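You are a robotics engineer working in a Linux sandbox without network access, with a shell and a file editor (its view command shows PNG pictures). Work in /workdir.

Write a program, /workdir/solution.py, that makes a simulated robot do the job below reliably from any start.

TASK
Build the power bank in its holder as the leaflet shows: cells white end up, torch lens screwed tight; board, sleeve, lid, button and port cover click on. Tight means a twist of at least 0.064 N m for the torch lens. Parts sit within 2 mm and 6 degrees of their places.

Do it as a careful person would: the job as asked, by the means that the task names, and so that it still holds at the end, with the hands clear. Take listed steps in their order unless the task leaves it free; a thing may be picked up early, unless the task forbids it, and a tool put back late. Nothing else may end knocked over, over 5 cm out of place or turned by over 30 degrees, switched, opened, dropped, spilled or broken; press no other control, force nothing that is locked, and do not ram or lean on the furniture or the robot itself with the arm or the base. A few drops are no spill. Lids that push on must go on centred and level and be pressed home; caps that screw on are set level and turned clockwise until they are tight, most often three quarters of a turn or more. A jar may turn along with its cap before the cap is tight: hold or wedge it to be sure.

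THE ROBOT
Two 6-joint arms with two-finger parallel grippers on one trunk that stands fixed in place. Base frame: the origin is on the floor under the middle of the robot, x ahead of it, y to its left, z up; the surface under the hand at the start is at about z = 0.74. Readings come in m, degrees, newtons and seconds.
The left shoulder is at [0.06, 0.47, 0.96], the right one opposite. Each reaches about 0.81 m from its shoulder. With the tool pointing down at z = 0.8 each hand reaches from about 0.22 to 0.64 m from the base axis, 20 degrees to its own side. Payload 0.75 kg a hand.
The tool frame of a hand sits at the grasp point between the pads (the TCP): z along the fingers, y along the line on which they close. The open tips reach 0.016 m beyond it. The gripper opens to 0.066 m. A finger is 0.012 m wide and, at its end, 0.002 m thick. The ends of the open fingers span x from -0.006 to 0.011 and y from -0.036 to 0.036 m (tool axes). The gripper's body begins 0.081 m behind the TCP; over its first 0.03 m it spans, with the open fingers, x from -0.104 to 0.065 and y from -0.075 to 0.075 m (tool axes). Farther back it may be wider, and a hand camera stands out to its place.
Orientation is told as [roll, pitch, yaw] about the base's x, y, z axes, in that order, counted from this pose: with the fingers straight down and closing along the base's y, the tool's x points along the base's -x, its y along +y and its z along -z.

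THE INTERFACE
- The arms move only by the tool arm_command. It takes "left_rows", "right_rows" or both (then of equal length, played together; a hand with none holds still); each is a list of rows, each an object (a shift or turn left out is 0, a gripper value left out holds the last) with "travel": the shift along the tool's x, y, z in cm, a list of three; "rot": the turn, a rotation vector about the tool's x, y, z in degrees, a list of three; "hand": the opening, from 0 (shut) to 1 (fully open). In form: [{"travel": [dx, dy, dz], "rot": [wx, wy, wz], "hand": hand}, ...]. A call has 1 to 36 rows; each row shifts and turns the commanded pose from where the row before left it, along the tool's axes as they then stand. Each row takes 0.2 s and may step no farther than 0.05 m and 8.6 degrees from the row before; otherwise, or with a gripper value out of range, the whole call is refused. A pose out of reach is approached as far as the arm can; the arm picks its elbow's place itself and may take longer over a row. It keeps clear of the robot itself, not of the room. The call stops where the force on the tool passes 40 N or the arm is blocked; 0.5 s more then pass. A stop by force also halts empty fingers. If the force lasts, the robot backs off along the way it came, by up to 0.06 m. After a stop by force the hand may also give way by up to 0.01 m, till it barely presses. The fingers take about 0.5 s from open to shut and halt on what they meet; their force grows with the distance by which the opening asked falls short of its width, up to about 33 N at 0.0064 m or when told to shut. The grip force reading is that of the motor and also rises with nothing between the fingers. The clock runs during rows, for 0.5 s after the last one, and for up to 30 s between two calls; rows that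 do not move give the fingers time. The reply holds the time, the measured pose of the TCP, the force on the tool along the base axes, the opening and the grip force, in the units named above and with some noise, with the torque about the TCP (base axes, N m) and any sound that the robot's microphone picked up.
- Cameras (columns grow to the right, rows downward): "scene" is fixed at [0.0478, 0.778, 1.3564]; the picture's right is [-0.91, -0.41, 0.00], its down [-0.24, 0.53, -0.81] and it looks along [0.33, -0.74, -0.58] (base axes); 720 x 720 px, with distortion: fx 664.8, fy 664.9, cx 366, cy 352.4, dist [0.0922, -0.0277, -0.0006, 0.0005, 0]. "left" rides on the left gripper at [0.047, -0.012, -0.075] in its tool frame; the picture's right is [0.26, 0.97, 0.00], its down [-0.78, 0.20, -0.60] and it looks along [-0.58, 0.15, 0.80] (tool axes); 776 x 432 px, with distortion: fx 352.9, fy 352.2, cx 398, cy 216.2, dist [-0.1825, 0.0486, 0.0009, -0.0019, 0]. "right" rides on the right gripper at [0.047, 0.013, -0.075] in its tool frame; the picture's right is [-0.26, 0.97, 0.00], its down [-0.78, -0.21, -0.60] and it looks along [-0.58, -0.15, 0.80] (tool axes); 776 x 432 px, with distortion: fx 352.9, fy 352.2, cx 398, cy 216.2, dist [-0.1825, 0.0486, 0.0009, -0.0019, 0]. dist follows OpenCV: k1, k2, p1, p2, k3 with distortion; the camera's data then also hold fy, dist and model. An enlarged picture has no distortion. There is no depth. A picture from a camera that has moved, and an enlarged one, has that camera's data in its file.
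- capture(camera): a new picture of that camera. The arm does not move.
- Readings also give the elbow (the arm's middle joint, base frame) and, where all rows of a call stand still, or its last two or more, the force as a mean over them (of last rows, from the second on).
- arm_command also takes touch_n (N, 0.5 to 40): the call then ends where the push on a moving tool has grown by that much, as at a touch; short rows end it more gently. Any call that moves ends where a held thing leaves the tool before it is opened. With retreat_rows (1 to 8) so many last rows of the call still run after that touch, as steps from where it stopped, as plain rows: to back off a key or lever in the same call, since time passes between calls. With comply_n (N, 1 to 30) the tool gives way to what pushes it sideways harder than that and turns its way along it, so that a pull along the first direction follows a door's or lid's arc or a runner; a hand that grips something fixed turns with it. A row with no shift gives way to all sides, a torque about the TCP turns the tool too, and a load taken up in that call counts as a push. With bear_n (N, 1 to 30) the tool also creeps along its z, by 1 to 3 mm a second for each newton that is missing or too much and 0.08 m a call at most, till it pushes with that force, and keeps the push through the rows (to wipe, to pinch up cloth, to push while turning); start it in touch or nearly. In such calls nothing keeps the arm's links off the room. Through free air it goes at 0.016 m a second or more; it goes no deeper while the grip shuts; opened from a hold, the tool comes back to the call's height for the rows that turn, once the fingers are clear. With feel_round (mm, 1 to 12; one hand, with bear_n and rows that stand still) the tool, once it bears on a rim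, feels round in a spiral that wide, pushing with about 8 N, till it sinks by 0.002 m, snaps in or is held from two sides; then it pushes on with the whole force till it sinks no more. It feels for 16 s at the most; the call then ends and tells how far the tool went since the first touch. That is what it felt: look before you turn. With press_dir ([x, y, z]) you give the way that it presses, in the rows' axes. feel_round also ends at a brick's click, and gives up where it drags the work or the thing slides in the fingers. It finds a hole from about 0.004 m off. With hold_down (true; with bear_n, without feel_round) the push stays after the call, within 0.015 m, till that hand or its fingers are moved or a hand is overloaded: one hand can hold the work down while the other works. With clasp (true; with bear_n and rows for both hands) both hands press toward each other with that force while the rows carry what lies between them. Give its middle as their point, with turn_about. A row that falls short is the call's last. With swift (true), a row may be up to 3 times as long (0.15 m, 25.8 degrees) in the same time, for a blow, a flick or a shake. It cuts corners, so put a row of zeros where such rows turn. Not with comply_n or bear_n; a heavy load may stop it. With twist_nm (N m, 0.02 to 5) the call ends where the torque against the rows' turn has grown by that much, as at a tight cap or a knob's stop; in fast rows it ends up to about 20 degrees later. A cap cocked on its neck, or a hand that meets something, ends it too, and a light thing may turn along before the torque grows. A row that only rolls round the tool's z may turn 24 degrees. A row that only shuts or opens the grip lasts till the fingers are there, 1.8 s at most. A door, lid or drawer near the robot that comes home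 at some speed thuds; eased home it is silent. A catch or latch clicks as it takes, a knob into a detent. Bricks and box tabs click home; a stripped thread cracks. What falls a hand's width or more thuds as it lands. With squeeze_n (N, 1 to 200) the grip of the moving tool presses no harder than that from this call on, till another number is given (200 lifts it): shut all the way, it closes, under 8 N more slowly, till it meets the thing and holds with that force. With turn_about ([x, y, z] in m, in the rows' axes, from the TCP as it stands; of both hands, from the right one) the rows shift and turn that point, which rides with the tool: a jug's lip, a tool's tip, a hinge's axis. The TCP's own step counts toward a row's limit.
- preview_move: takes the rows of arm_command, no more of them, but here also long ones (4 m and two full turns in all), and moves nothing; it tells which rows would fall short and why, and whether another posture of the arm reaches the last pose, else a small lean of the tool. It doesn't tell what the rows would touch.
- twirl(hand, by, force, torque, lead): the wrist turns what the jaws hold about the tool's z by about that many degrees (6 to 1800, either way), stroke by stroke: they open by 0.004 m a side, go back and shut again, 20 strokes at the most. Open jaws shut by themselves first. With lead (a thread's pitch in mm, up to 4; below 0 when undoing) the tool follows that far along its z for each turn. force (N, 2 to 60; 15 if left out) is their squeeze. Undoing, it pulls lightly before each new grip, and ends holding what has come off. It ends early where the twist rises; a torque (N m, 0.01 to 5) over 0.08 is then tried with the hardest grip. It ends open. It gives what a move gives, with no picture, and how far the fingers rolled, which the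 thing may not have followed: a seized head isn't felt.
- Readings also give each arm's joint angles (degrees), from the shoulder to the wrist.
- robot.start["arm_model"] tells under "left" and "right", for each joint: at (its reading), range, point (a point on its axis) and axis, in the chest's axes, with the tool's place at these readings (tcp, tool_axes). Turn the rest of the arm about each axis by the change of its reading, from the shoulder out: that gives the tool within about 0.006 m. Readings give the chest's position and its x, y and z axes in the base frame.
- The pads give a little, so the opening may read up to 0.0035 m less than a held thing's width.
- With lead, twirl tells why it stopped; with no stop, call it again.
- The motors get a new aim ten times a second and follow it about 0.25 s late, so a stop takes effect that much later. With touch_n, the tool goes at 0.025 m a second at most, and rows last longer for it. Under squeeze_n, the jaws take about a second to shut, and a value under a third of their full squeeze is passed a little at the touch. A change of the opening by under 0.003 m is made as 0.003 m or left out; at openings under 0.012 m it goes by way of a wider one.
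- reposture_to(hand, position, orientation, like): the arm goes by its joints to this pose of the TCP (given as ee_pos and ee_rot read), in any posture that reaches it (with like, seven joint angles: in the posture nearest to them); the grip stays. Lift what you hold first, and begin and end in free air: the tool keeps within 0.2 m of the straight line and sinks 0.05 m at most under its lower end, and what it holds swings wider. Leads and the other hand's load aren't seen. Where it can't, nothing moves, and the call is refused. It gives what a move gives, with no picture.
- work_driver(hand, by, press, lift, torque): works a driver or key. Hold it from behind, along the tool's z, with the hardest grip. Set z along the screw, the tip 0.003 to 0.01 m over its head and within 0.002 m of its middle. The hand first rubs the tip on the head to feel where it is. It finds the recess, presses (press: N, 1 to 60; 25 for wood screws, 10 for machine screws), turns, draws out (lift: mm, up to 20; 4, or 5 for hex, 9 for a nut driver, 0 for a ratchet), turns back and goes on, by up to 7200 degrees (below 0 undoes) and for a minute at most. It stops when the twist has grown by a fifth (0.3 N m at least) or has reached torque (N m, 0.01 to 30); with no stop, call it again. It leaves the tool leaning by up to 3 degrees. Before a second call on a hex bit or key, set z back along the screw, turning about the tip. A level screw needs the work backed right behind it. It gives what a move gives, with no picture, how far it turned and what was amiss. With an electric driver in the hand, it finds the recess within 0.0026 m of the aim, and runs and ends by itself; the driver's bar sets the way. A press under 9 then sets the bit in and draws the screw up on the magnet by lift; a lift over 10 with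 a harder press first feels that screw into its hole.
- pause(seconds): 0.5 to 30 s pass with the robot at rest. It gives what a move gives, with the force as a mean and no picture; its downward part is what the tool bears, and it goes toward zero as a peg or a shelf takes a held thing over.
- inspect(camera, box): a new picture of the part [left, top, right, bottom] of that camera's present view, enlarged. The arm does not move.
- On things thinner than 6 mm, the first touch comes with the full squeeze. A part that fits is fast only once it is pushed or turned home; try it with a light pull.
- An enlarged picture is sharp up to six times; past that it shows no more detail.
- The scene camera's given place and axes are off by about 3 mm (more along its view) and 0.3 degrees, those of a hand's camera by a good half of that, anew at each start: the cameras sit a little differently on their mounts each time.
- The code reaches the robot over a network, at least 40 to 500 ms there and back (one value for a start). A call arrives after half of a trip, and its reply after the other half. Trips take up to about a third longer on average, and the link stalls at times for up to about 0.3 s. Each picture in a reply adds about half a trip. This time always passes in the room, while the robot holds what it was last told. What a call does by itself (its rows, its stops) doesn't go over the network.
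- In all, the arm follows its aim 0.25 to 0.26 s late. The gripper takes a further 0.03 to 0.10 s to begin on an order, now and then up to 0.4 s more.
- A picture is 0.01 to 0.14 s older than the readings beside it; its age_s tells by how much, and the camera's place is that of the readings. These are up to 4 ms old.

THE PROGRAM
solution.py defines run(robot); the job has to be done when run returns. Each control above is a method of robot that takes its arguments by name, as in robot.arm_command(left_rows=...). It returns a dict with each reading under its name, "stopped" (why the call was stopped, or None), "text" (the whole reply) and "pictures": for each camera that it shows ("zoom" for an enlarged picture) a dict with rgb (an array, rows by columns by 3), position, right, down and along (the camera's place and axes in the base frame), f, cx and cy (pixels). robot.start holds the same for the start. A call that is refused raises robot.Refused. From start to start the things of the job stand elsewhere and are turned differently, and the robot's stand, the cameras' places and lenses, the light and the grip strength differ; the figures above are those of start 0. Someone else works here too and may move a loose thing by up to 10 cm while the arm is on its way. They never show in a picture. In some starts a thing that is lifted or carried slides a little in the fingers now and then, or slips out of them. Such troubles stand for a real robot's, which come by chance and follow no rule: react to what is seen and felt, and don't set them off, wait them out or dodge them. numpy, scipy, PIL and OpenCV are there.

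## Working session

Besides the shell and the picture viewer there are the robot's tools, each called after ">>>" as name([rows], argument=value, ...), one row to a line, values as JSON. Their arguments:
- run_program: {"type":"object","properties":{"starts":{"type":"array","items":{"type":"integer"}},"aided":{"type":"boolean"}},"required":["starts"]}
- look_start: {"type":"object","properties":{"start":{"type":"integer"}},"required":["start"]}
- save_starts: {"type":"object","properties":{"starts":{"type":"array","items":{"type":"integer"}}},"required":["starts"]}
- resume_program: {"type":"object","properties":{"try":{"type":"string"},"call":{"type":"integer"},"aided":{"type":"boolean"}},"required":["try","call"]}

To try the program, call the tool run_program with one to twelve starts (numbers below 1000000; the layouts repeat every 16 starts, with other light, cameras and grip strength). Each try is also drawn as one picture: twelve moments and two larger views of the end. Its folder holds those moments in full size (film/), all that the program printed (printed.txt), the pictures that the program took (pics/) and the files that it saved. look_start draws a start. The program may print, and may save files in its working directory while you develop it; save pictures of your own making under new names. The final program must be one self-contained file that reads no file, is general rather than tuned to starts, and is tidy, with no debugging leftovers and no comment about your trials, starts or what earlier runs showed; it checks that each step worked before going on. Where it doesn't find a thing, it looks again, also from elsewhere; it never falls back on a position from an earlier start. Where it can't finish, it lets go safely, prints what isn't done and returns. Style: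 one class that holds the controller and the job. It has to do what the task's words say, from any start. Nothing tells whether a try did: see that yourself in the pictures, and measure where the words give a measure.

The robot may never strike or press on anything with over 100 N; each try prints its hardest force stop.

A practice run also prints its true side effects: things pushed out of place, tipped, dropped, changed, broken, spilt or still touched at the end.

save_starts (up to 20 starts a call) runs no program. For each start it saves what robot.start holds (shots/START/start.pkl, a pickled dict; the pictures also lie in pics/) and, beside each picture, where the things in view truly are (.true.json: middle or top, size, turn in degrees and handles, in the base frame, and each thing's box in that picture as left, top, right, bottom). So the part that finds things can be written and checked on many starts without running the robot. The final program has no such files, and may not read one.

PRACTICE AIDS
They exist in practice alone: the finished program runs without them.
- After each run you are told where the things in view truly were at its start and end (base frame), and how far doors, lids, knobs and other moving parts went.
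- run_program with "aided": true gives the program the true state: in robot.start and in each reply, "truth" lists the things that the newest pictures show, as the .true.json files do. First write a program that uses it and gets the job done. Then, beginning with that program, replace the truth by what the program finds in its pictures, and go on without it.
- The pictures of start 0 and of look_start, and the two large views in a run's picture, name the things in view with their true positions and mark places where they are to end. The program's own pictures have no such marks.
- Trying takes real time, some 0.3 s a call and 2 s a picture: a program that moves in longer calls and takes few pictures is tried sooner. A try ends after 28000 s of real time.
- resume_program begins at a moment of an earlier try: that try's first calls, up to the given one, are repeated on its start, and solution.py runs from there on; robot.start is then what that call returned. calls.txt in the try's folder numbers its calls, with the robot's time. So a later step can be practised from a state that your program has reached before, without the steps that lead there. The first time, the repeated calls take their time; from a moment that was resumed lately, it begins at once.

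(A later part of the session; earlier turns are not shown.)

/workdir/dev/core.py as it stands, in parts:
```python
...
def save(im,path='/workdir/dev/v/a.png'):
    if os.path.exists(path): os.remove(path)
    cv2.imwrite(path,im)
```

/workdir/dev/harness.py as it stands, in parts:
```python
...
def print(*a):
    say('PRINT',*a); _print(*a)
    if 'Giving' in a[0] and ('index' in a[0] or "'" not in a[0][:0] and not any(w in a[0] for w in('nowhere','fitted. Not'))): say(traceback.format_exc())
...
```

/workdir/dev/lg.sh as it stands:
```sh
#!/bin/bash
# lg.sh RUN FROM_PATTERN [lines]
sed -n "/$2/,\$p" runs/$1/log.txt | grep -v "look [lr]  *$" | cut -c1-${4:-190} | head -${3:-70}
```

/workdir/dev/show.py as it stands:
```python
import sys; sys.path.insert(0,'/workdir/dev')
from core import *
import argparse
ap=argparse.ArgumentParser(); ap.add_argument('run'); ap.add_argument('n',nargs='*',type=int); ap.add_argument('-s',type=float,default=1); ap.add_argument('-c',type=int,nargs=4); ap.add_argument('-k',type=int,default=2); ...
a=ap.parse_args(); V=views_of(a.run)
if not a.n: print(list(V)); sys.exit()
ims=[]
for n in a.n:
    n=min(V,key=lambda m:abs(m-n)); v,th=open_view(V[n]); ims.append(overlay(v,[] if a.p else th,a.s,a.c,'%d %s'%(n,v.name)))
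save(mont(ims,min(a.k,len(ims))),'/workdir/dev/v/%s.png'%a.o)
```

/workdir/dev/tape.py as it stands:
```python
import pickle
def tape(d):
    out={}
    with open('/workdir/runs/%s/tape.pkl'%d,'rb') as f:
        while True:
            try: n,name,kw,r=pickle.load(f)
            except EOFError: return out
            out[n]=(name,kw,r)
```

```bash
cd /workdir; dev/lg.sh 038_start139 "482 821s PLAN sleeve" 110 200; python3 dev/show.py runs/038_start139 498 500 502 504 -k 2 
```

```text
482 821s PLAN sleeve [721.5 -163.6 739.7 0.1 0.2 2.7] right relay [479.8 120.0 740.0 0.0 0.0 60.0] cost 13.9 lean 48 at [15.0 -0.0 72.7] cpu 1.0
488 844s look r holder?:0/0.00/0 sleeve:403/0.92/4 
490 845s look r holder?:0/0.00/0 sleeve:387/0.77/2 
495 855s steer 5 [0.6 -0.5 3.3 -0.1 -0.4 -0.3] [-0.5 0.6 1.2 0.2 0.2 0.1]
496 857s attach sleeve width 51.1 33.0
498 858s look r holder?:0/0.00/0 sleeve:359/0.98/5 hand[1.0 0.6 0.4 -2.4 0.1 -0.4]
502 872s look r holder?:0/0.00/0 sleeve:378/0.94/5 hand[1.2 0.7 0.8 -1.5 2.1 -0.4]
   ! 503 ['stopped in row 7 (right hand): the held thing left the tool; the commanded pose is now the measured one']
PRINT Trying again: the sleeve left the fingers.
505 877s ROUND sleeve [476.1 117.7 741.2 -0.7 0.3 60.3]
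512 902s look l holder:35/0.89/0 shallow?:87/0.20/0 
515 908s look l holder:34/0.76/0 
517 912s look l holder:12/1.00/0 
520 919s look l holder:28/0.96/0 shallow?:85/0.34/0 
523 928s look l holder:12/1.00/0 shallow?:82/0.12/1 
523 928s NOT FOUND  cpu 11
526 946s look l holder:23/0.91/0 shallow?:80/0.17/0 
528 948s look l holder:23/0.96/0 shallow?:53/0.17/0 
530 950s look l holder:24/0.92/0 shallow?:31/0.29/0 
532 952s look l holder:35/0.94/0 
534 953s look l holder:36/0.97/0 shallow?:83/0.20/0 
536 955s look l holder:12/1.00/0 shallow?:83/0.23/1 
538 960s look l holder:12/1.00/0 
540 962s look l holder:36/0.97/0 shallow?:77/0.27/0 
542 964s look l holder:40/0.93/0 
544 966s look l holder:35/0.83/0 shallow?:77/0.32/0 
546 967s look l holder:47/0.91/0 shallow?:77/0.22/0 
   ! 549 ['heard: thud, thud']
550 977s look r holder?:0/0.00/0 
552 979s look r holder?:0/0.00/0 
554 981s look r holder?:0/0.00/0 
556 983s look r holder?:0/0.00/0 
558 984s look r holder:21/0.90/0 
560 986s look r holder?:12/0.75/0 
562 991s look r holder:12/1.00/0 shallow?:84/0.14/0 
564 993s look r holder:31/1.00/0 
566 995s look r holder?:0/0.00/0 
568 996s look r holder:14/1.00/0 
570 998s look r holder?:24/0.54/0 shallow?:46/0.17/0 
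570 998s SURVEY deep[579 151] blue[584 150] red[579 151] holder[580 150] shallow[579 150] rack[601 332] lid[ 589 -219] board[580 151] cell[568 130] cell[568 171] cell[589 108] cell[567 150] cell[569 1
570 998s ROUND sleeve [684.0 96.0 740.0 0.0 0.0 0.0]
574 1032s look l holder:12/1.00/1 
577 1038s look l holder:11/0.91/0 
580 1044s look l holder:22/1.00/0 
580 1044s NOT FOUND  cpu 7
583 1058s look l holder:40/0.95/0 shallow?:82/0.33/0 
585 1060s look l holder:38/0.89/0 shallow?:84/0.33/0 
587 1062s look l holder:24/0.96/0 shallow?:84/0.33/0 
589 1064s look l holder:24/1.00/0 shallow?:63/0.24/0 
591 1066s look l holder:35/0.97/0 shallow?:49/0.31/0 
593 1068s look l holder:23/1.00/0 shallow?:82/0.32/0 
595 1073s look l holder:34/1.00/1 shallow?:83/0.24/0 
597 1075s look l holder:34/1.00/0 shallow?:83/0.29/0 
599 1077s look l holder:23/0.83/0 shallow?:42/0.29/0 
601 1079s look l holder:23/1.00/0 shallow?:51/0.25/0 
603 1081s look l holder:24/0.96/0 shallow?:50/0.22/0 
607 1094s look r holder?:0/0.00/0 
609 1096s look r holder?:0/0.00/0 
611 1098s look r holder?:0/0.00/0 
613 1099s look r holder?:0/0.00/0 
615 1101s look r holder:12/0.92/0 
617 1103s look r holder:24/1.00/0 
619 1108s look r holder:36/1.00/0 shallow?:74/0.12/0 
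621 1110s look r holder:23/0.91/0 
623 1112s look r holder:23/0.96/0 shallow?:54/0.19/0 
625 1114s look r holder:23/0.70/0 shallow?:85/0.19/0 
627 1116s look r holder:34/0.85/0 shallow?:80/0.21/0 
627 1116s SURVEY deep[579 151] blue[585 154] red[580 151] holder[580 150] shallow[579 150] rack[601 332] lid[ 589 -220] board[580 151] cell[568 130] cell[568 172] cell[589 108] cell[567 150] cell[569 
627 1116s ROUND sleeve [684.0 96.0 740.0 0.0 0.0 0.0]
631 1158s look l holder:12/0.92/0 
634 1164s look l holder:11/1.00/0 
637 1170s look l holder:23/1.00/0 
637 1170s NOT FOUND  cpu 8
PRINT Giving up: the sleeve is nowhere to be seen. Not fitted: sleeve, lid, lens, cover, button.
left err [0.3 -0.1 -0.1 -0.8 -0.9 0.8] [-1.9 0.7 0.1 -0.1 0.3 0.0] [-0.1 0.1 -0.1 0.0 -0.0 0.0] [1.5 0.6 -1.6 -0.2 -0.0 0.0]
right err [0.4 0.5 -0.4 -1.3 -0.2 0.5] [-0.5 0.9 -0.3 -0.1 -0.3 0.0] [0.3 0.1 -0.4 -0.0 0.0 0.1] [-0.5 0.0 -0.8 -0.1 0.1 -0.0]
639 1186s END cpu 196
```

```bash
cd /workdir; sed -n 1,360p src/f_main.py
```

```text
# ---------------------------------------------------------------- the builder

SPARE = 0.005
STIFFNESS = np.array([200, 285, 285, 69, 165, 10])
SHOULDER = np.eye(6)[1]
MOST_TRIM = np.r_[[0.006] * 3, [0.7 * DEG] * 3]
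LEVEL = np.array([1, 1, 0, 0, 0, 1])
SUNK = 0.0014

# An arm's errors are its joints' offsets and twists of its base, its hand and its camera's mount.
JOINTS, BASE, DRIFT, MOUNT = (slice(6 * k, 6 * k + 6) for k in range(4))
ARM_SPREADS = (np.eye(6) * (2 * DEG) ** 2, spread_of(3, 0.4), spread_of(0.35, 0.06), spread_of((2, 2, 3), 0.25))
PICTURE_SPREAD = spread_of(0.1, 0.1)
SHIFT = spread_of((1.5, 1.5, 0.3), (0.7, 0.7, 1))
NUDGES = (spread_of((2.5, 2.5, 0.5), (1, 1, 2)), spread_of((7, 7, 4), (4, 4, 7)))
SLIPS = ((1.2, 0.3, 1.5, 1), (3, 0.5, 4, 2), (8, 0.5, 14, 2))
DROPS = (spread_of(3, 3), spread_of((12, 12, 8), (6, 6, 14)))
LET_GO = spread_of((1.5, 1.5, 2), 1.5)
MOST_THINGS = 28
RELAY_COST = 6.5
BRINK = 0.11
ROLL, ROLL_COST = 7 * DEG, 9
LEAST_MERIT, LEAST_SUPPORT, UPRIGHT_FAVOUR = 0.3, 120, 1.2
SURVEY = ((0.3, (0.25, 0.34, 0.43, 0.52, 0.61, 0.70)), (0.06, (0.66, 0.55, 0.45, 0.35, 0.25)))
CLEAR_SIGHT = 22 * DEG
WHITE_END = 0.15
TWIST = 0.09
SCREW_SQUEEZE = 8
MOST_TURN = 1500 * DEG
MOST_TIME = 3300
TIGHT_GAP = 0.25

# How far a part may be off its place (mm level, mm up, degrees of tilt and of turn) to be home, on its seat, or near.
HOME, CELL_HOME, ON_SEAT, NEAR = (3, 2.6, 2.6, 3), (5, 6, 6, 180), (3, 7, 8, 7), (14, 14, 20, 20)
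ON_NECK, SCREWED_DOWN = (4.5, 7, 8, 180), (4.5, 1.8, 8, 180)


def reach_cost(spare):
    return np.where(spare < SPARE, np.inf, (np.maximum(0.04 - spare, 0) / 0.025) ** 2 + (np.maximum(0.012 - spare, 0) / 0.004) ** 2)


def upright_enough(heights):
    """Whether a tool points down and closes about level, by the upward parts of its x, y and z axes."""
    return (heights[..., 2] < -0.4) & (np.abs(heights[..., 1]) < 0.45)


def looseness(shoulder, q):
    """How far each joint droops under the arm's weight, and how far its friction holds it back."""
    T = forward(shoulder, q)[0]
    reach = np.linalg.norm((wrist_of(T) + 0.07 * T[:3, 2] - shoulder)[:2])
    return np.array([0, 2.2 * reach, 0.45, 0, 0, 0]) * DEG, np.array([0.07, 1.65 * reach, 0.25, 0.1, 0.12, 0.1]) * DEG


def slack_scale(slack):
    return np.r_[np.array(slack)[[0, 0, 1]] * MM, np.array(slack)[[2, 2, 3]] * DEG]


class Builder:
    """Keeps a map of the bench and of the arms' own errors, and builds the power bank by it."""

    def __init__(self, robot):
        self.robot, self.reply = robot, robot.start
        self.things = []
        self.watched = []
        self.snapped = False
        self.failures = []
        self.empty_grasps = 0
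        self.least_gap = 1.0
        self.rehearsed = set()
        self.fixtures = [TRUNK]
        self.bare = np.zeros(PLAN.shape[:2], bool)
        self.spread = np.zeros((48 + 6 * MOST_THINGS,) * 2)
        chest = pose(np.array(self.reply["chest axes"]).T, self.reply["chest position"])
        self.arms = []
        for k, name in enumerate(HANDS):
            read = read_pose(self.reply, name)
            self.arms.append(Record(
                name=name, shoulder=apply(chest, self.reply["arm_model"][name]["point"][1]), aim=read, looked_from=read,
                mount=inverse(read) @ camera_pose(self.reply["pictures"][name]), looks=0, error=np.zeros(24),
                slot=np.arange(24 * k, 24 * k + 24), trim=np.zeros(6), misses=0, wood=None, held=None, grip=None, width=0.0,
                shaken=False))
            for part, spread in zip((JOINTS, BASE, DRIFT, MOUNT), ARM_SPREADS):
                self.forget(self.arms[k].slot[part], spread)
        for arm in self.arms:
            self.anchor(arm)

    def call(self, control, **arguments):
        self.reply = getattr(self.robot, control)(**arguments)
        self.listen(self.reply)
        return self.reply

    def listen(self, reply):
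        """Notes whether the part at hand was last heard snapping in or popping out."""
        for sound in re.findall(r"\b(snap|pop)\b", reply.get("text", "")):
            self.snapped = sound == "snap"

    # ------------------------------------------------------------ the map

    def forget(self, slot, spread):
        self.spread[slot, :] = self.spread[:, slot] = 0
        self.spread[np.ix_(slot, slot)] = spread

    def loosen(self, thing, spread):
        """Allows for a thing having moved, and with it what is built on it."""
        moved = [thing] + [other for other in self.things if other.built and other.kind in RIDERS.get(thing.kind, ())]
        L = np.vstack([lever(thing.pose[:3, 3], other.pose[:3, 3]) for other in moved])
        slots = np.concatenate([other.slot for other in moved])
        self.spread[np.ix_(slots, slots)] += L @ spread @ L.T

    def tie(self, thing, base, spread):
        """Makes the map as sure of a thing as of the base that it stands on, but for the given spread."""
        L = lever(base.pose[:3, 3], thing.pose[:3, 3])
        self.spread[thing.slot, :] = L @ self.spread[base.slot, :]
        self.spread[:, thing.slot] = self.spread[:, base.slot] @ L.T
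        self.loosen(thing, spread)

    def play(self, arm, slide, across, pivot, wobbles):
        """The spread of a held part that slides along the pads and across them (mm), pivots (degrees) and wobbles between them."""
        wobble = wobbles * WOBBLE.get(arm.held.kind, 0.5)
        L = lever(arm.grip.pad, arm.held.in_hand[:3, 3])
        return L @ spread_of((slide, across, slide), (wobble, pivot, wobble)) @ L.T

    def add_thing(self, kind, where, spread):
        first = min(set(range(48, len(self.spread), 6)) - {thing.slot[0] for thing in self.things})
        thing = Record(kind=kind, shape=SHAPES[kind], pose=where, slot=np.arange(first, first + 6), in_hand=None,
                       built=False, touched=False, seen=None, step=None)
        self.things.append(thing)
        self.forget(thing.slot, spread)
        return thing

    def remove(self, thing):
        self.things = [other for other in self.things if other is not thing]

    def all_of(self, kind):
        return [thing for thing in self.things if thing.kind == kind]

    def reading(self, arm):
        return read_pose(self.reply, arm.name)

    def base_error(self, arm):
        return nudged(pose(None, arm.shoulder), arm.error[BASE]) @ pose(None, -arm.shoulder)

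    def tool(self, arm, read=None):
        """Where the tool truly is at a reading, by default the latest."""
        q = joints_for(arm.shoulder, self.reading(arm) if read is None else read) + arm.error[JOINTS]
        return nudged(self.base_error(arm) @ forward(arm.shoulder, q)[0], arm.error[DRIFT])

    def joints_at(self, arm, T):
        """The joint readings at which the tool truly is at T."""
        return joints_for(arm.shoulder, inverse(self.base_error(arm)) @ nudged(T, -arm.error[DRIFT])) - arm.error[JOINTS]

    def spare(self, arm, T):
        """The reach that is left with the tool truly at T."""
        read = forward(arm.shoulder, self.joints_at(arm, T))[0]
        return min(spare_reach(arm.shoulder, wrist_of(read)), spare_reach(arm.shoulder, wrist_of(T)) + 0.005)

    def in_reach(self, arm, T):
        """T, drawn in toward the shoulder as far as need be."""
        T = drawn_in(arm.shoulder, T)
        return drawn_in(arm.shoulder, T, SPARE + spare_reach(arm.shoulder, wrist_of(T)) - self.spare(arm, T))

    def solids(self, leave_out=(), near=None, within=0.0):
        return [solid for thing in self.things if not any(thing is other for other in leave_out)
                and (near is None or np.linalg.norm((thing.pose[:3, 3] - near)[:2]) < within + KINDS[thing.kind].size[0] * MM / 2)
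                for solid in placed_solids(thing)]

    def solids_like(self, kind, grow, leave_out=None):
        return [solid for thing in self.things if thing.kind in BULKS[kind].alike and thing is not leave_out
                for solid in placed_solids(thing, grow)]

    def place_view(self, view):
        arm = view.arm
        view.tool = self.tool(arm, view.read)
        view.pose = view.tool @ nudged(arm.mount, arm.error[MOUNT])
        if arm.held:
            arm.held.pose = view.tool @ arm.held.in_hand

    def relative_motion(self, view, thing):
        """How a thing moves against a camera with each number of the map."""
        arm, at, A = view.arm, thing.pose[:3, 3], np.zeros((6, len(self.spread)))
        A[:, arm.slot[MOUNT]] = -lever(view.pose[:3, 3], at) @ turned_axes(view.tool)
        if thing is arm.held:
            A[:, thing.slot] = turned_axes(view.tool)
        else:
            A[:, thing.slot] = np.eye(6)
            A[:, arm.slot[JOINTS]] = -jacobian(arm.shoulder, joints_for(arm.shoulder, view.read) + arm.error[JOINTS], at)
            A[:, arm.slot[BASE]] = -lever(arm.shoulder, at)
            A[:, arm.slot[DRIFT]] = -lever(view.tool[:3, 3], at)
        return A

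    def learn(self, found):
        """Carries what a picture showed about one thing over to the whole map."""
        gain = self.spread @ found.motion.T @ np.linalg.inv(found.before)
        self.spread -= gain @ (found.before - found.spread) @ gain.T
        self.spread = (self.spread + self.spread.T) / 2
        change = gain @ found.twist
        for arm in self.arms:
            arm.error += change[arm.slot]
        for thing in self.things:
            if thing.in_hand is None:
                thing.pose = nudged(thing.pose, change[thing.slot])
            else:
                thing.in_hand = nudged(thing.in_hand, change[thing.slot])

    def examine(self, view, thing, search=None, doubt=np.zeros((6, 6))):
        """Fits a thing to a picture near where the map has it, searching as widely as the map is unsure."""
        A = self.relative_motion(view, thing)
        spread = A @ self.spread @ A.T + A[:, thing.slot] @ doubt @ A[:, thing.slot].T + PICTURE_SPREAD
        middle = (view.pose[:3, 3] + thing.pose[:3, 3]) / 2
        body = changed(thing, shape=OVERTURNED.get(thing.kind, thing.shape) if tilt_of(thing.pose) > 45 * DEG else thing.shape,
                       others=self.solids([thing], middle, np.linalg.norm((middle - thing.pose[:3, 3])[:2]) + 0.06),
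                       green=self.solids_like("cell", 0.5 * MM, thing) if thing.kind == "cell" else [])
        found = max((fit(view, changed(body, pose=guess), thing.pose, spread)
                     for guess in rough_fits(view, body, spread if search is None else search)),
                    key=lambda f: f.share * f.count ** 0.2 * np.exp(-0.01 * f.surprise))
        found.motion, found.before, found.doubt = A, spread, doubt
        width = np.sqrt(np.trace(spread[:3, :3])) if search is None else 0
        if width > WIDE_SEARCH:
            found.good = found.share > (0.9 if width > 2.5 * WIDE_SEARCH else 0.8) and found.count > max(20, 0.5 * found.whole)
        else:
            least = 0.35 if thing.built and found.surprise < 18 and not doubt.any() else 0.55
            found.good = found.share > least and found.count * found.share >= 10
        found.good &= found.surprise < 60 and all(np.linalg.norm(middle_of(other.kind, other.pose) - middle_of(thing.kind, found.pose)) > 0.011
                                                  for other in self.all_of(thing.kind) if other is not thing)
        return found

    def doubts(self, arm, thing):
        """The spreads by which a thing may have moved since it was last seen."""
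        if thing is arm.held:
            return [self.play(arm, *slip) for slip in SLIPS]
        if thing.built:
            return (SHIFT,) if thing.touched and thing.kind in SWAYING else ()
        return () if thing.kind == "holder" else NUDGES

    def match(self, view, thing, watched=False):
        """Looks for a thing near where the map has it, farther off if it is watched, and learns from it if it is there."""
        hull = hull_points(thing.kind)
        if not in_picture(view, project(view, apply(thing.pose, hull))).any():
            return None
        found = self.examine(view, thing)
        for doubt in self.doubts(view.arm, thing):
            settled = found.good and found.surprise < 18
            if (settled and found.share > 0.85 * watched) or not (found.good or watched):
                break
            again = self.examine(view, thing, doubt=doubt)
            if thing.built:
                again.good &= again.share > 0.8 and again.count > 40
            jump = np.linalg.norm(apply(again.pose, hull) - apply(found.pose, hull), axis=1).max() / MM
            if again.good and again.share > (found.share + 0.01 * jump + (0.05 if settled else -0.1) if found.good else min(0.75, found.share + 0.25)):
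                found = again
        if found.good and (thing is not view.arm.held or view.arm.shaken or found.doubt.any()):
            view.arm.shaken &= thing is not view.arm.held
            thing.touched &= found.share < 0.8 or found.count < 80
            self.loosen(thing, found.doubt)
            self.learn(found)
            self.place_view(view)
        return found

    def turn_to(self, view):
        """Makes a picture the one that the map learns from; the hand's drift differs from place to place."""
        arm = view.arm
        way = difference(view.read, arm.looked_from)
        kept, drift = np.exp(-0.05 - np.linalg.norm(way[:3]) / 0.15 - np.linalg.norm(way[3:])), arm.slot[DRIFT]
        arm.looked_from = view.read
        arm.error[DRIFT] *= kept
        self.spread[drift, :] *= kept
        self.spread[:, drift] *= kept
        self.spread[np.ix_(drift, drift)] += (1 - kept ** 2) * ARM_SPREADS[2]
        self.place_view(view)

    def picture(self, arm):
        reply = self.robot.capture(camera=arm.name)
        picture = reply["pictures"][arm.name]
        self.listen(reply)
        arm.looks += 1
        arm.mount = nudged(arm.mount, difference(inverse(self.reading(arm)) @ camera_pose(picture), arm.mount) / arm.looks)
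        view = make_view(picture, finger_screens(self.reply[arm.name + "_width"], nudged(arm.mount, arm.error[MOUNT])))
        view.arm, view.read, view.wood = arm, camera_pose(picture) @ inverse(arm.mount), arm.wood
        self.turn_to(view)
        return view

    def look(self, arm):
        """Takes a picture and brings the map into line with it."""
        view = self.picture(arm)
        for thing in sorted(self.things, key=lambda t: -KINDS[t.kind].size[0] / np.linalg.norm(t.pose[:3, 3] - view.pose[:3, 3])):
            thing.seen = self.match(view, thing, any(thing is other for other in self.watched))
        if arm.wood is not None:
            self.chart(view)
        return view

    # ------------------------------------------------------------ finding

    def sightings(self, views, kind, sign):
        """The things of a kind that pictures show on the table by a sign and the map hasn't, the clearest first."""
        sightings, on_side = [], abs(sign.rest[2, 2]) < 0.5
        search = spread_of((4, 4, 0.1), (0.1, 0.1, 1 if KINDS[kind].turns == ROUND and not on_side else sign.turn / 2))
        for view in views:
            self.place_view(view)
            for patch in patches(view, sign, {"cell": 12, "rack": 8}.get(kind, 3)):
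                for flip in (0, np.pi) if KINDS[kind].turns == 1 or on_side else (0,):
                    guess = flat_pose(*patch.place, sign.foot, patch.yaw + flip) @ sign.rest
                    if self.taken(kind, guess, sign.propped):
                        continue
                    thing = self.add_thing(kind, guess, sign.spread)
                    found = self.examine(view, thing, search)
                    self.remove(thing)
                    merit = found.share ** 2 * found.count / (found.count + 0.3 * found.whole) * (0.5 + 0.6 * patch.score)
                    if found.share > 0.7 and found.surprise < 20 and found.count > max(25, 0.45 * found.whole) and merit > LEAST_MERIT:
                        sightings.append(Record(view=view, place=inverse(view.pose) @ found.pose, merit=merit))
        return sorted(sightings, key=lambda sighting: -sighting.merit)

    def taken(self, kind, where, propped=False):
        """Whether a thing can't be at a pose for the fixtures or, unless it may be propped on them, for the other things."""
        middle = middle_of(kind, where)
        return clearance(middle[None], self.fixtures) < 0 or not propped and any(
            (np.abs(apply(inverse(thing.pose), middle)[:2]) < np.array(KINDS[thing.kind].size[:2]) * MM / 2 + 0.003).all()
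            for thing in self.things if thing.in_hand is None and (thing.kind, kind) != ("rack", "cell") and not fallen(thing))

    def discover(self, views, kind, near=None):
        """Adds to the map what these pictures show best of a kind, till it has as many as there are; tells whether it found any."""
        missing = self.missing(kind)
        for sighting in self.sightings(views, kind, SIGNS[kind]):
            self.turn_to(sighting.view)
            seen = sighting.view.pose @ sighting.place
            where = flat_pose(*seen[:2, 3], SIGNS[kind].foot, yaw_of(seen))
            if self.missing(kind) and not self.taken(kind, where) and (near is None or np.linalg.norm((where - near)[:2, 3]) < 0.16):
                self.adopt(kind, where, SIGNS[kind].spread, sighting.view, views, spread_of(1, 0.5))
        return self.missing(kind) < missing

    def vote(self, view, thing, found):
        """1 if a picture bears a thing out, -1 if it speaks against it, and 0 if it shows too little of it."""
        if found and thing.kind in ("cell", "lens") and not fallen(thing):
            white = whiteness(view, thing.kind, thing.pose, self.solids([thing]))
            if white is not None:
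                return 1 if white > WHITE_END and found.share > 0.5 else -1
        return 0 if not found or found.count <= 0.4 * found.whole else 1 if found.share > 0.6 else -1

    def snapshot(self):
        return self.spread.copy(), [arm.error.copy() for arm in self.arms], [(thing, thing.pose, thing.in_hand) for thing in self.things]

    def restore(self, snapshot):
        spread, errors, things = snapshot
        self.spread, self.things = spread.copy(), [thing for thing, _, _ in things]
        for arm, error in zip(self.arms, errors):
            arm.error = error.copy()
        for thing, where, in_hand in things:
            thing.pose, thing.in_hand = where, in_hand

    def adopt(self, kind, where, spread, view, views, search=None):
        """Enters a thing in the map if a picture shows it near a pose and the other pictures don't speak against it."""
        self.turn_to(view)
        before = self.snapshot()
        thing = self.add_thing(kind, where, spread)
        found = self.examine(view, thing, search)
        votes = [1 if found.good else -1]
        if found.good:
            self.learn(found)
            for other in sorted(views, key=lambda v: (v.arm is not view.arm, np.linalg.norm(difference(v.read, view.read))))[1:]:
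```

```bash
cd /workdir; sed -n 360,700p src/f_main.py
```

```text
            for other in sorted(views, key=lambda v: (v.arm is not view.arm, np.linalg.norm(difference(v.read, view.read))))[1:]:
                self.turn_to(other)
                votes.append(self.vote(other, thing, self.match(other, thing)))
        if sum(votes) < 1 + (search is None):
            self.restore(before)
            return False
        if kind == "holder":
            self.fixtures += fixtures_round(thing.pose)
        return True

    def missing(self, kind):
        return (10 if kind == "cell" else 1) - len(self.all_of(kind))

    def vantage(self, arm, eye, target, above_axis=CLEAR_SIGHT):
        """The tool's pose at which the camera sees a target from a place, clear of the fingers."""
        sight = unit(np.subtract(target, eye))
        right = unit(np.cross((1, 0, 0), sight))
        camera = pose(np.c_[right, np.cross(sight, right), sight] @ rot_x(-above_axis), eye)
        return camera @ inverse(arm.mount)

    def view_from(self, arm, goal):
        if min(goal[2, 3], self.tool(arm)[2, 3]) > TABLE + 0.2:
            self.follow(arm, self.way(arm, self.tool(arm), goal), FULL_OPENING)
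        else:
            self.travel(arm, goal, FULL_OPENING)
        return self.look(arm)

    def survey(self, kinds, offset=0.0):
        """Looks over the whole bench with both hands' cameras."""
        views = []
        for arm in self.arms:
            self.make_room(arm)
            side = np.sign(arm.shoulder[1])
            goals = [self.vantage(arm, (0.22 + 0.3 * (x - 0.24), side * (y + offset), 1.09), (x + offset, side * (y + offset), TABLE))
                     for y, xs in SURVEY for x in xs]
            own = [self.view_from(arm, self.in_reach(arm, goal)) for goal in goals]
            arm.wood = wood_colour(own) if arm.wood is None else arm.wood
            for view in own:
                view.wood = arm.wood
            views += own
        for kind in kinds:
            self.discover(views, kind)
        for view in views:
            self.place_view(view)
            self.chart(view)
        return views

    def chart(self, view):
        """Notes where a picture shows the bare table."""
        self.bare |= from_above(view, "wood", 0) > 0.6

    def look_round(self, place):
        """Pictures of a place from as far apart as the nearer arm can take them."""
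        arm = min(self.arms, key=lambda a: np.linalg.norm(a.shoulder - place))
        self.make_room(arm)
        solids = self.solids() + self.fixtures
        stands = []
        for zenith in np.array([45, 30, 15]) * DEG:
            for azimuth in np.arange(12) * 30 * DEG:
                side = rot_z(azimuth) @ rot_y(zenith) @ UP
                T = self.vantage(arm, place + side * 0.25 / np.cos(zenith) ** 0.5, place, 15 * DEG)
                if self.stance_cost(arm, T, FULL_OPENING, solids, 0) < np.inf and self.gaps(T, FULL_OPENING, solids).min() > 5:
                    stands.append((side, T))
        chosen = stands[:1]
        while len(chosen) < min(5, len(stands)):
            chosen.append(min(stands, key=lambda stand: max(stand[0] @ side for side, _ in chosen)))
        return [self.view_from(arm, T) for _, T in sorted(chosen, key=lambda stand: stand[0][1])]

    def stray_colour(self, views, kind, points):
        """How far the pictures agree (-1 to 1) that something of a kind's colour, which the map hasn't, is at each point."""
        solids, alike = self.solids() + self.fixtures, self.solids_like(kind, 1.5 * MM)
        votes, voters = np.zeros(len(points)), np.ones(len(points))
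        for view in views:
            self.place_view(view)
            eye, pixels = view.pose[:3, 3], project(view, points)
            rows = np.flatnonzero(in_picture(view, pixels))
            rows = rows[~out_of_sight(view, points[rows], solids) & ~blocked(2 * points[rows] - eye, eye, alike)]
            votes[rows] += 2 * sample(np.max([colour_match(view, colour) for colour in BULKS[kind].colours], axis=0), pixels[rows]) - 1
            voters[rows] += 1
        return votes / voters

    def slanted(self, views, kind, near):
        """The poses in which a part may lie or lean near a place, by the room that its colour fills."""
        origin = np.r_[near[:2], TABLE]
        score, middle, R = best_fill(self.stray_colour(views, kind, ROOM.reshape(-1, 3) + origin).reshape(ROOM.shape[:3]), BULKS[kind].points)
        return both_ways_up(kind, origin + middle, R) if score > 0.1 else []

    def discover_fallen(self, views, near):
        """Adds to the map a cell that lies or leans near a place; tells whether there is one."""
        ends = self.slanted(views, "cell", near)
        if not any(self.adopt("cell", end, spread_of(4, (6, 6, 8)), view, views) for view in views for end in ends):
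            return False
        cell = self.things[-1]
        ends, others = both_ways_up("cell", middle_of("cell", cell.pose), cell.pose[:3, :3]), self.solids([cell])
        for view in views:
            self.place_view(view)
        signs = [[white - WHITE_END for view in views if (white := whiteness(view, "cell", end, others)) is not None] for end in ends]
        cell.pose = ends[np.argmax([max(each, default=0.05 * end[2, 2]) for each, end in zip(signs, ends)])]
        self.forget(cell.slot, spread_of(2.5, 3))
        return True

    def support(self, views, thing):
        """The edge points of a thing that the pictures bear out less twice those that they don't, and all that are in sight."""
        fits = []
        for view in views:
            self.turn_to(view)
            fits.append(self.examine(view, thing))
        return sum(found.count * (3 * found.share - 2) for found in fits), sum(found.count for found in fits)

    def refined(self, views, kind, where):
        """A rough pose of a thing that the map hasn't, drawn onto its edges by one picture after another."""
        for view in views * 2:
            self.place_view(view)
            thing = self.add_thing(kind, where, spread_of(3, 3))
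            where = self.examine(view, thing).pose
            self.remove(thing)
        return where

    def discover_lying(self, views, kind, near):
        """Enters a dropped part in the map in whichever way of lying the pictures bear out best; tells whether there is one."""
        trials = []
        for part in self.all_of(kind):
            trials.append((UPRIGHT_FAVOUR * self.support(views, part)[0], self.snapshot()))
            self.remove(part)
        blank = self.snapshot()

        def weigh(where, spread, view):
            if self.adopt(kind, where, spread, view, views, spread_of(1, 0.5)):
                support, most = self.support(views, self.things[-1])
                if support > max(0.42 * most, LEAST_SUPPORT):
                    trials.append((support * (UPRIGHT_FAVOUR if where[2, 2] > 0.9 else 1), self.snapshot()))
                self.restore(blank)

        for sign in lying_signs(kind):
            for sighting in self.sightings(views, kind, sign)[:4]:
                self.turn_to(sighting.view)
                weigh(sighting.view.pose @ sighting.place, sign.spread, sighting.view)
        for where in self.slanted(views, kind, near) if kind in BULKS else ():
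            weigh(self.refined(views, kind, where), spread_of(2, 2), views[-1])
        if trials:
            self.restore(max(trials, key=lambda trial: trial[0])[1])
        return bool(trials)

    def search_round(self, kind, near, guesses=()):
        """Looks for a thing at some poses and round a place, whichever way it lies; tells whether it was found."""
        views = self.look_round(middle_of(kind, near))

        def at_guesses(spread):
            return any(self.adopt(kind, guess, spread, view, views) for guess in guesses for view in views)

        found = at_guesses(DROPS[0]) or self.discover(views, kind, near)
        if kind == "cell":
            found = found or self.discover_fallen(views, near[:3, 3])
        elif kind in SMALL_PARTS or not found:
            found = self.discover_lying(views, kind, middle_of(kind, near))
        return found or at_guesses(DROPS[1])

    def suspects(self, views, kind):
        """The few poses at which pictures of the whole bench hint at a thing that has been dropped."""
        poses, signs = [], () if kind == "cell" else lying_signs(kind)
        if kind in BULKS:
            places, width = PLAN[::2, ::2], KINDS[kind].size[1] * MM
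            filled = [self.stray_colour(views, kind, raised(places.reshape(-1, 2), TABLE + share * width)) for share in (0.5, 1.4)]
            best = uniform_filter(np.max(filled, axis=0).reshape(places.shape[:2]), int(width / PLAN_STEP / 2) + 1).argmax()
            poses.append(flat_pose(*places.reshape(-1, 2)[best], TABLE))
        for sighting in sorted([each for sign in signs for each in self.sightings(views, kind, sign)], key=lambda s: -s.merit):
            where = sighting.view.pose @ sighting.place
            if all(np.linalg.norm((where - other)[:2, 3]) > 0.09 for other in poses):
                poses.append(where)
        return poses[:3]

    def search(self, kind, guesses=()):
        """Finds a thing that the map hasn't: where it is guessed to be first, then all over the bench."""
        missing = self.missing(kind)
        if guesses and self.search_round(kind, guesses[0], guesses):
            return
        for offset in (0.04, -0.04):
            views = self.survey([kind], offset)
            if self.missing(kind) < missing:
                if kind in SMALL_PARTS:
                    self.search_round(kind, self.all_of(kind)[0].pose)
                return
            if any(self.search_round(kind, where) for where in self.suspects(views, kind)):
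                return
        raise LookupError(f"the {kind} is nowhere to be seen")

    # ------------------------------------------------------------ moving

    def send(self, arm, aims, opening=None, **options):
        """Commands the arm through poses as it reads them; tells whether it was stopped."""
        aims, stopped = [drawn_in(arm.shoulder, T) for T in aims], False
        while aims and not stopped:
            rows = []
            while aims and len(rows) < 36:
                way = between(arm.aim, aims[0], 0.045, 8 * DEG)
                aims = aims[len(way) == 1:]
                # The robot takes a row to two decimals, so the aim has to add up the rounded rows.
                step = inverse(arm.aim) @ way[0]
                travel, rot = np.round(100 * step[:3, 3], 2), np.round(rotation_vector(step[:3, :3]) / DEG, 2)
                arm.aim = arm.aim @ pose(rotation(rot * DEG), travel / 100)
                rows.append({"travel": travel.tolist(), "rot": rot.tolist()})
            if opening is not None:
                rows[0]["hand"] = float(np.clip(opening / FULL_OPENING, 0, 1))
            stopped = bool(self.call("arm_command", **{arm.name + "_rows": rows}, **options)["stopped"])
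            if stopped or "out of reach" in self.reply["text"]:
                arm.aim = self.reading(arm)
                self.anchor(arm)
        if arm.held:
            arm.held.pose = self.tool(arm) @ arm.held.in_hand
            if opening is None and self.reply[arm.name + "_width"] < arm.width - 0.0038:
                raise RuntimeError(f"the {self.detach(arm).kind} left the fingers")
        return stopped

    def joints(self, arm):
        return joints_for(arm.shoulder, self.reading(arm))

    def aim_for(self, arm, q, drive=0.0):
        """The command that brings the joints to q, each driven against its friction one way or the other (-1 to 1)."""
        droop, friction = looseness(arm.shoulder, q)
        return nudged(forward(arm.shoulder, q + drive * friction - droop)[0], arm.trim)

    def anchor(self, arm):
        """Sets the arm's command, which stops and limits leave unknown, to where the arm stands."""
        aim = drawn_in(arm.shoulder, self.aim_for(arm, self.joints(arm)))
        with suppress(self.robot.Refused):
            self.call("reposture_to", hand=arm.name, position=aim[:3, 3].tolist(), orientation=read_angles(aim),
                      like=self.reply[arm.name + "_joint angles"])
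            arm.aim = aim

    def strain(self, arm, point):
        """How far the joints' commands have to lead for a point of the tool to press down with a newton."""
        return jacobian(arm.shoulder, self.joints(arm), apply(self.reading(arm), point))[:3].T @ -UP / STIFFNESS

    def follow(self, arm, path, opening=None, lead=0.0, **options):
        """Moves the tool along true poses, leading each joint by what its friction holds it back."""
        q, drive, aims = self.joints(arm), np.zeros(6), []
        for T in path:
            step = self.joints_at(arm, T) - q
            q = q + step
            drive = np.clip(drive + 8 * step / looseness(arm.shoulder, q)[1], -1, 1)
            aims.append(self.aim_for(arm, q + lead, drive))
        return self.send(arm, aims + aims[-1:], opening, **options)

    def slide(self, arm, goal, step=0.012, **options):
        return self.follow(arm, between(self.tool(arm), goal, step, 5 * DEG), **options)

    def miss(self, arm, goal, point):
        """The twist from the tool to its goal, told about a point in the tool's axes."""
        return difference(goal @ pose(None, point), self.tool(arm) @ pose(None, point))

    def tap(self, arm, goal, point, depth=0.0, lift=0.005):
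        """Comes down on a pose, or so much past it, by the shoulder alone, which repeats far better than a move of all joints."""
        q = self.joints_at(arm, goal)
        rate = jacobian(arm.shoulder, q, apply(goal, point))[2, 1]
        high, low = (q + SHOULDER * height / rate for height in (lift, -depth))
        self.send(arm, [self.aim_for(arm, high, -SHOULDER)] * 2
                  + [self.aim_for(arm, low + share * (high - low), SHOULDER) for share in (1, 0.5, 0, 0)])

    def correct(self, arm, miss, point):
        """Makes later commands at this place allow for a part of a miss; the rest is chance."""
        tool = self.tool(arm)
        arm.misses += 1
        arm.trim = np.clip(arm.trim + max(1 / (arm.misses + 0.8), 0.3) * lever(apply(tool, point), tool[:3, 3]) @ miss, -MOST_TRIM, MOST_TRIM)

    def steer(self, arm, goal, slack, point=TIP_MIDDLE, tries=6):
        """Brings the tool to its goal in free air, within the slack (mm level, mm up, degrees of tilt and of turn)."""
        for _ in range(tries):
            self.tap(arm, goal, point)
            miss = self.miss(arm, goal, point)
            self.correct(arm, miss, point)
            if np.abs(miss / slack_scale(slack)).max() < 1:
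                return True
        return False

    def outline_points(self, arm, opening):
        points = [finger_points(opening), BODY_POINTS]
        if arm.held:
            points.append(apply(arm.held.in_hand, hull_points(arm.held.kind)))
        return np.vstack(points)

    def way(self, arm, start, goal, pull=0.0):
        """Poses on the straight line to a goal, turning as the joints do; pull bows the line toward the robot."""
        a, b = (joints_for(arm.shoulder, T) for T in (start, goal))
        count = int(max(np.abs(b - a).sum() / (9 * DEG), np.linalg.norm(difference(start, goal)[:3]) / 0.03)) + 1
        return [self.in_reach(arm, pose(forward(arm.shoulder, a + share * (b - a))[0][:3, :3],
                                        (1 - share) * start[:3, 3] + share * goal[:3, 3] - (pull * np.sin(np.pi * share), 0, 0)))
                for share in np.linspace(0, 1, count + 1)]

    def route(self, arm, goal):
        """A way to the goal that goes up, across above everything, and down."""
        start = self.tool(arm)
        points = self.outline_points(arm, FULL_OPENING)
        solids = self.solids([arm.held]) + self.fixtures
        best = (-np.inf, None)
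        for rise in np.arange(0, 0.16, 0.02):
            for pull in (0, 0.05):
                ends = []
                for T in (start, goal):
                    height = max(start[2, 3], goal[2, 3], TABLE + 0.085 - (apply(T, points)[:, 2].min() - T[2, 3])) + rise
                    ends.append(self.in_reach(arm, shifted(T, (0, 0, height - T[2, 3]))))
                across = self.way(arm, *ends, pull)
                swept = np.vstack([apply(T, points) for T in across])
                margin = min(clearance(swept, solids), swept[:, 2].min() - TABLE - 0.05)
                if margin > best[0] + 0.002:
                    best = (margin, across)
                if best[0] > 0.02:
                    break
            if best[0] > 0.02:
                break
        across = best[1]
        return between(start, across[0], 0.025, 8 * DEG) + across + across[-1:] + between(across[-1], goal, 0.02, 8 * DEG)

    def travel(self, arm, goal, opening=None):
        arm.trim, arm.misses = np.zeros(6), 0
        self.anchor(arm)
        return self.follow(arm, self.route(arm, goal), opening)

    def park(self, arm):
        side = np.sign(arm.shoulder[1])
        rest = pose(rot_z(-side * 30 * DEG) @ DOWN, arm.shoulder + (0.26, -side * 0.06, 0.03))
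        if np.linalg.norm(difference(rest, self.tool(arm))[:3]) > 0.03:
            self.travel(arm, rest)

    def make_room(self, arm):
        for other in self.arms:
            if other is not arm:
                self.park(other)

    def set_fingers(self, arm, opening, **options):
        return self.send(arm, [arm.aim] * 3, opening, **options)

    def rise(self, arm, height, step=0.012, way=UP):
        self.slide(arm, self.in_reach(arm, shifted(self.tool(arm), height * way)), step)
```

View /workdir/dev/v/a.png

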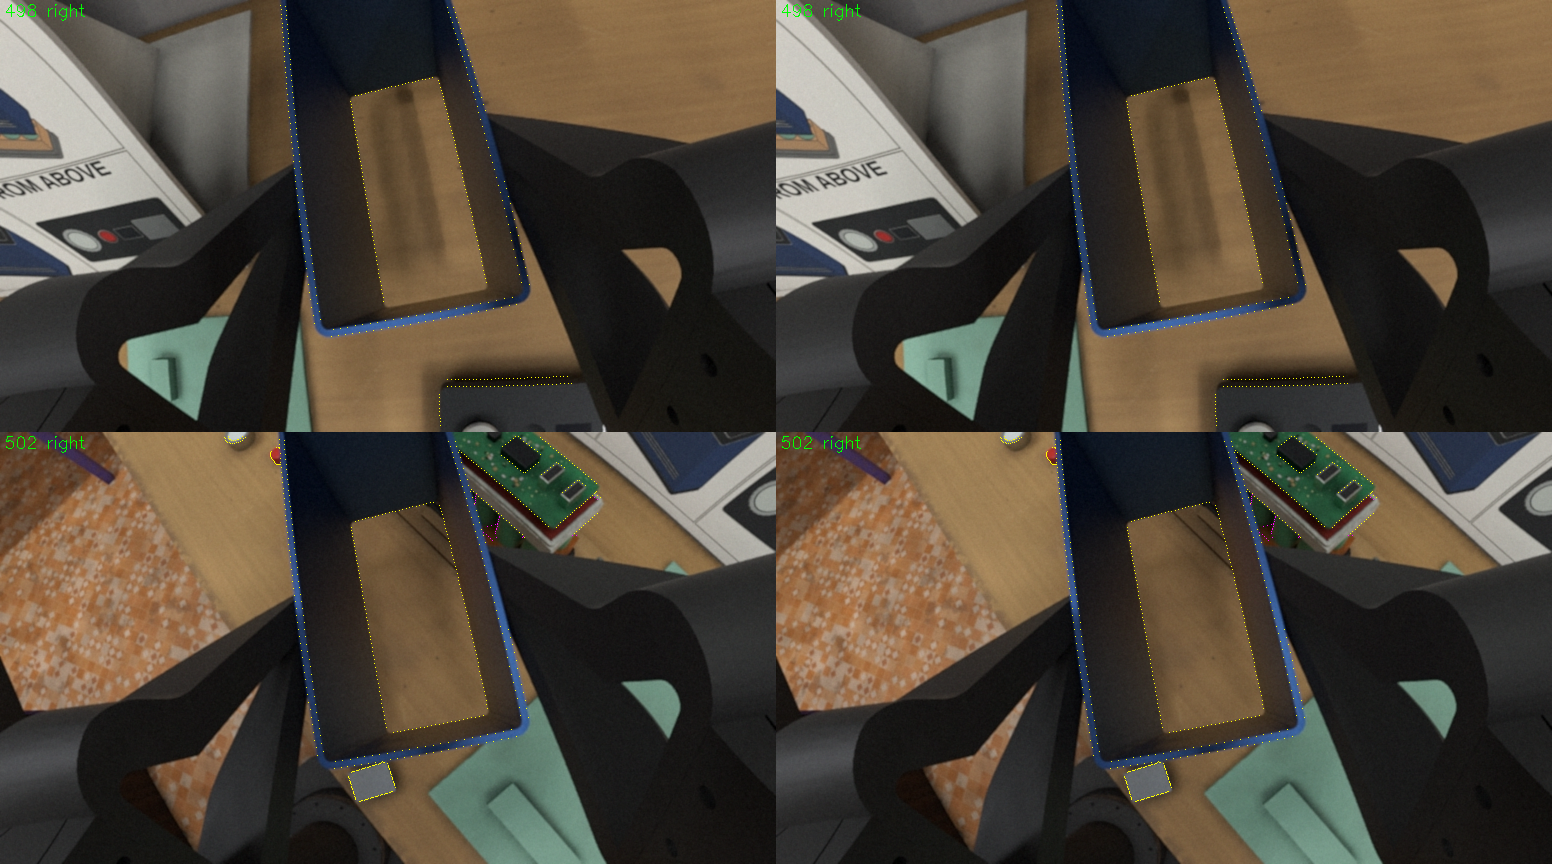

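```bash
cd /workdir; ls runs/038_start139 runs/038_start139/film | head -50; cat dev/show.py | head -50
```

```text
runs/038_start139:
calls.txt
ck_blue.pkl
ck_board.pkl
ck_cell.pkl
ck_deep.pkl
ck_end.pkl
ck_red.pkl
ck_round505.pkl
ck_round570.pkl
ck_round627.pkl
ck_shallow.pkl
ck_sleeve.pkl
film
film.png
log.txt
pics
printed.txt
solution.py
tape.pkl
views.pkl

runs/038_start139/film:
00_0s.png
01_43s.png
02_104s.png
03_152s.png
04_214s.png
05_300s.png
06_375s.png
07_527s.png
08_730s.png
09_899s.png
10_1052s.png
11_1186s.png
import sys; sys.path.insert(0,'/workdir/dev')
from core import *
import argparse
ap=argparse.ArgumentParser(); ap.add_argument('run'); ap.add_argument('n',nargs='*',type=int); ap.add_argument('-s',type=float,default=1); ap.add_argument('-c',type=int,nargs=4); ap.add_argument('-k',type=int,default=2); ap.add_argument('-p',action='store_true'); ap.add_argument('-o',default='a')
a=ap.parse_args(); V=views_of(a.run)
if not a.n: print(list(V)); sys.exit()
ims=[]
for n in a.n:
    n=min(V,key=lambda m:abs(m-n)); v,th=open_view(V[n]); ims.append(overlay(v,[] if a.p else th,a.s,a.c,'%d %s'%(n,v.name)))
save(mont(ims,min(a.k,len(ims))),'/workdir/dev/v/%s.png'%a.o)
```

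```bash
cd /workdir; python3 dev/show.py runs/038_start139 512 515 517 520 523 526 -k 3 -s 0.66; python3 - <<'E'
import sys; sys.path.insert(0,'/workdir/dev')
from tape import tape
t=tape('038_start139')
for n in range(501,551):
    name,kw,r=t[n]
    print(n,name,'t',r.get('t'),'R',r['right_ee_pos'],r['right_ee_rot'],r['right_width'],'L',r['left_ee_pos'], [l for l in r['text'].split('\n') if 'heard' in l or 'stopped' in l][:2] , len(kw.get('right_rows',[])))
E
```

```text
501 arm_command t 871.7 R [0.4689, 0.0939, 0.9033] [2.1, 47.5, -119.1] 0.0507 L [0.3169, 0.4121, 0.9908] [] 18Traceback (most recent call last):
  File "<stdin>", line 6, in <module>
KeyError: 'right_ee_pos'
```

View /workdir/runs/038_start139/film/09_899s.png

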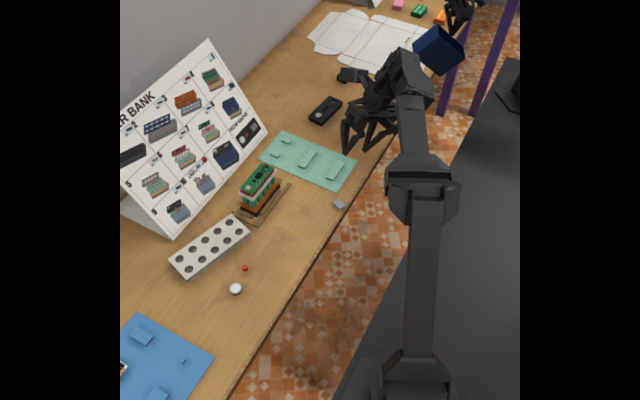

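```bash
cd /workdir; python3 - <<'E'
import sys; sys.path.insert(0,'/workdir/dev')
from tape import tape
t=tape('038_start139')
for n in range(495,551):
    name,kw,r=t[n]
    if 'right_ee_pos' not in r: continue
    if n>512 and n<545: continue
    print(n,name,'t',r.get('t'),'R',r['right_ee_pos'],r['right_ee_rot'],r['right_width'],r['right_gripper_force'], [l for l in r['text'].split('\n') if 'heard' in l or 'stopped' in l][:2] , len(kw.get('right_rows',[])), [x.get('hand') for x in kw.get('right_rows',[])[:1]], {k:v for k,v in kw.items() if 'rows' not in k and k in('squeeze_n',)})
print(t[503][2]['text'])
E
python3 -c "
from PIL import Image
im=Image.open('/workdir/runs/038_start139/film/09_899s.png'); print(im.size)
im.crop((380,0,520,110)).resize((980,770),Image.BICUBIC).save('/workdir/dev/v/b.png')"
```

```text
495 arm_command t 855.1 R [0.6959, -0.1705, 0.8175] [1.5, 47.4, -176.7] 0.0599 0.1 [] 6 [None] {}
496 arm_command t 856.6 R [0.6959, -0.1702, 0.8174] [2.0, 47.2, -175.8] 0.0511 33.0 [] 3 [0.0] {}
497 arm_command t 858.0 R [0.6953, -0.1707, 0.8474] [2.5, 46.6, -175.4] 0.0511 33.2 [] 4 [None] {}
499 reposture_to t 859.3 R [0.6949, -0.171, 0.8468] [2.2, 46.5, -175.8] 0.0511 32.9 [] 0 [] {}
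500 arm_command t 867.5 R [0.4971, 0.0108, 0.9196] [41.6, -16.1, -30.5] 0.0507 32.2 [] 36 [None] {}
501 arm_command t 871.7 R [0.4689, 0.0939, 0.9033] [2.1, 47.5, -119.1] 0.0507 31.5 [] 18 [None] {}
503 arm_command t 874.5 R [0.4675, 0.0948, 0.8322] [0.8, 45.3, -120.1] 0.0007 29.3 ['stopped in row 7 (right hand): the held thing left the tool; the commanded pose is now the measured one'] 7 [None] {}
504 reposture_to t 875.3 R [0.4665, 0.0948, 0.8317] [0.9, 45.1, -119.9] 0.0007 29.1 [] 0 [] {}
505 arm_command t 876.8 R [0.4654, 0.0934, 0.8607] [0.7, 44.4, -120.0] 0.0007 28.5 [] 4 [None] {}
506 reposture_to t 877.7 R [0.4647, 0.0922, 0.86] [0.6, 44.0, -120.1] 0.0007 29.2 [] 0 [] {}
507 arm_command t 885.6 R [0.3698, -0.2315, 0.9904] [13.5, -7.3, -24.3] 0.0007 29.3 [] 36 [None] {}
508 arm_command t 890.1 R [0.3185, -0.4097, 0.9908] [1.3, -0.2, 30.0] 0.0007 28.7 [] 19 [None] {}
509 reposture_to t 891.0 R [0.3183, -0.4097, 0.9907] [1.3, -0.2, 30.0] 0.0007 29.0 [] 0 [] {}
510 arm_command t 899.3 R [0.3169, -0.4101, 0.9905] [1.3, -0.1, 29.9] 0.0007 29.5 [] 0 [] {}
511 arm_command t 901.5 R [0.3167, -0.4102, 0.9905] [1.3, -0.1, 29.9] 0.0007 29.7 [] 0 [] {}
545 arm_command t 967.4 R [0.3158, -0.4105, 0.9916] [1.4, -0.2, 29.9] 0.0007 29.4 [] 0 [] {}
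547 reposture_to t 968.6 R [0.3158, -0.4105, 0.9916] [1.4, -0.2, 29.9] 0.0007 29.0 [] 0 [] {}
548 arm_command t 974.7 R [0.3157, -0.4105, 0.9916] [1.4, -0.2, 29.9] 0.0007 29.7 [] 0 [] {}
549 arm_command t 977.4 R [0.2635, -0.3419, 1.0114] [2.1, 4.1, 14.9] 0.0659 0.1 ['heard: thud, thud'] 10 [1.0] {}
t: 874.5
left_ee_pos: [0.317, 0.4123, 0.9908]
left_ee_rot: [0.9, 1.1, -29.7]
left_ft_force: [1.7, -0.3, 0.8]
left_torque: [0.02, 0.03, 0.02]
left_width: 0.0448
left_gripper_force: 0.0
left_joint angles: [13.6, -15.8, 0.0, 120.1, -1.3, 76.5, -15.9]
left_elbow: [0.0359, 0.476, 1.265]
right_ee_pos: [0.4675, 0.0948, 0.8322]
right_ee_rot: [0.8, 45.3, -120.1]
right_ft_force: [1.2, 0.5, -1.6]
right_torque: [0.09, -0.02, -0.02]
right_width: 0.0007
right_gripper_force: 29.3
right_joint angles: [53.0, 54.1, 0.0, 58.5, 10.6, 22.6, 165.3]
right_elbow: [0.2269, -0.2479, 1.0879]
right joints allow a turn about the tool's z of: [10.0, -340.0]
chest position: [0.0001, 0.0001, 0.9599]
chest axes: [[1.0, 0.0, 0.0], [0.0, 1.0, 0.0], [0.0, 0.0, 1.0]]
stopped in row 7 (right hand): the held thing left the tool; the commanded pose is now the measured one
(640, 400)
```

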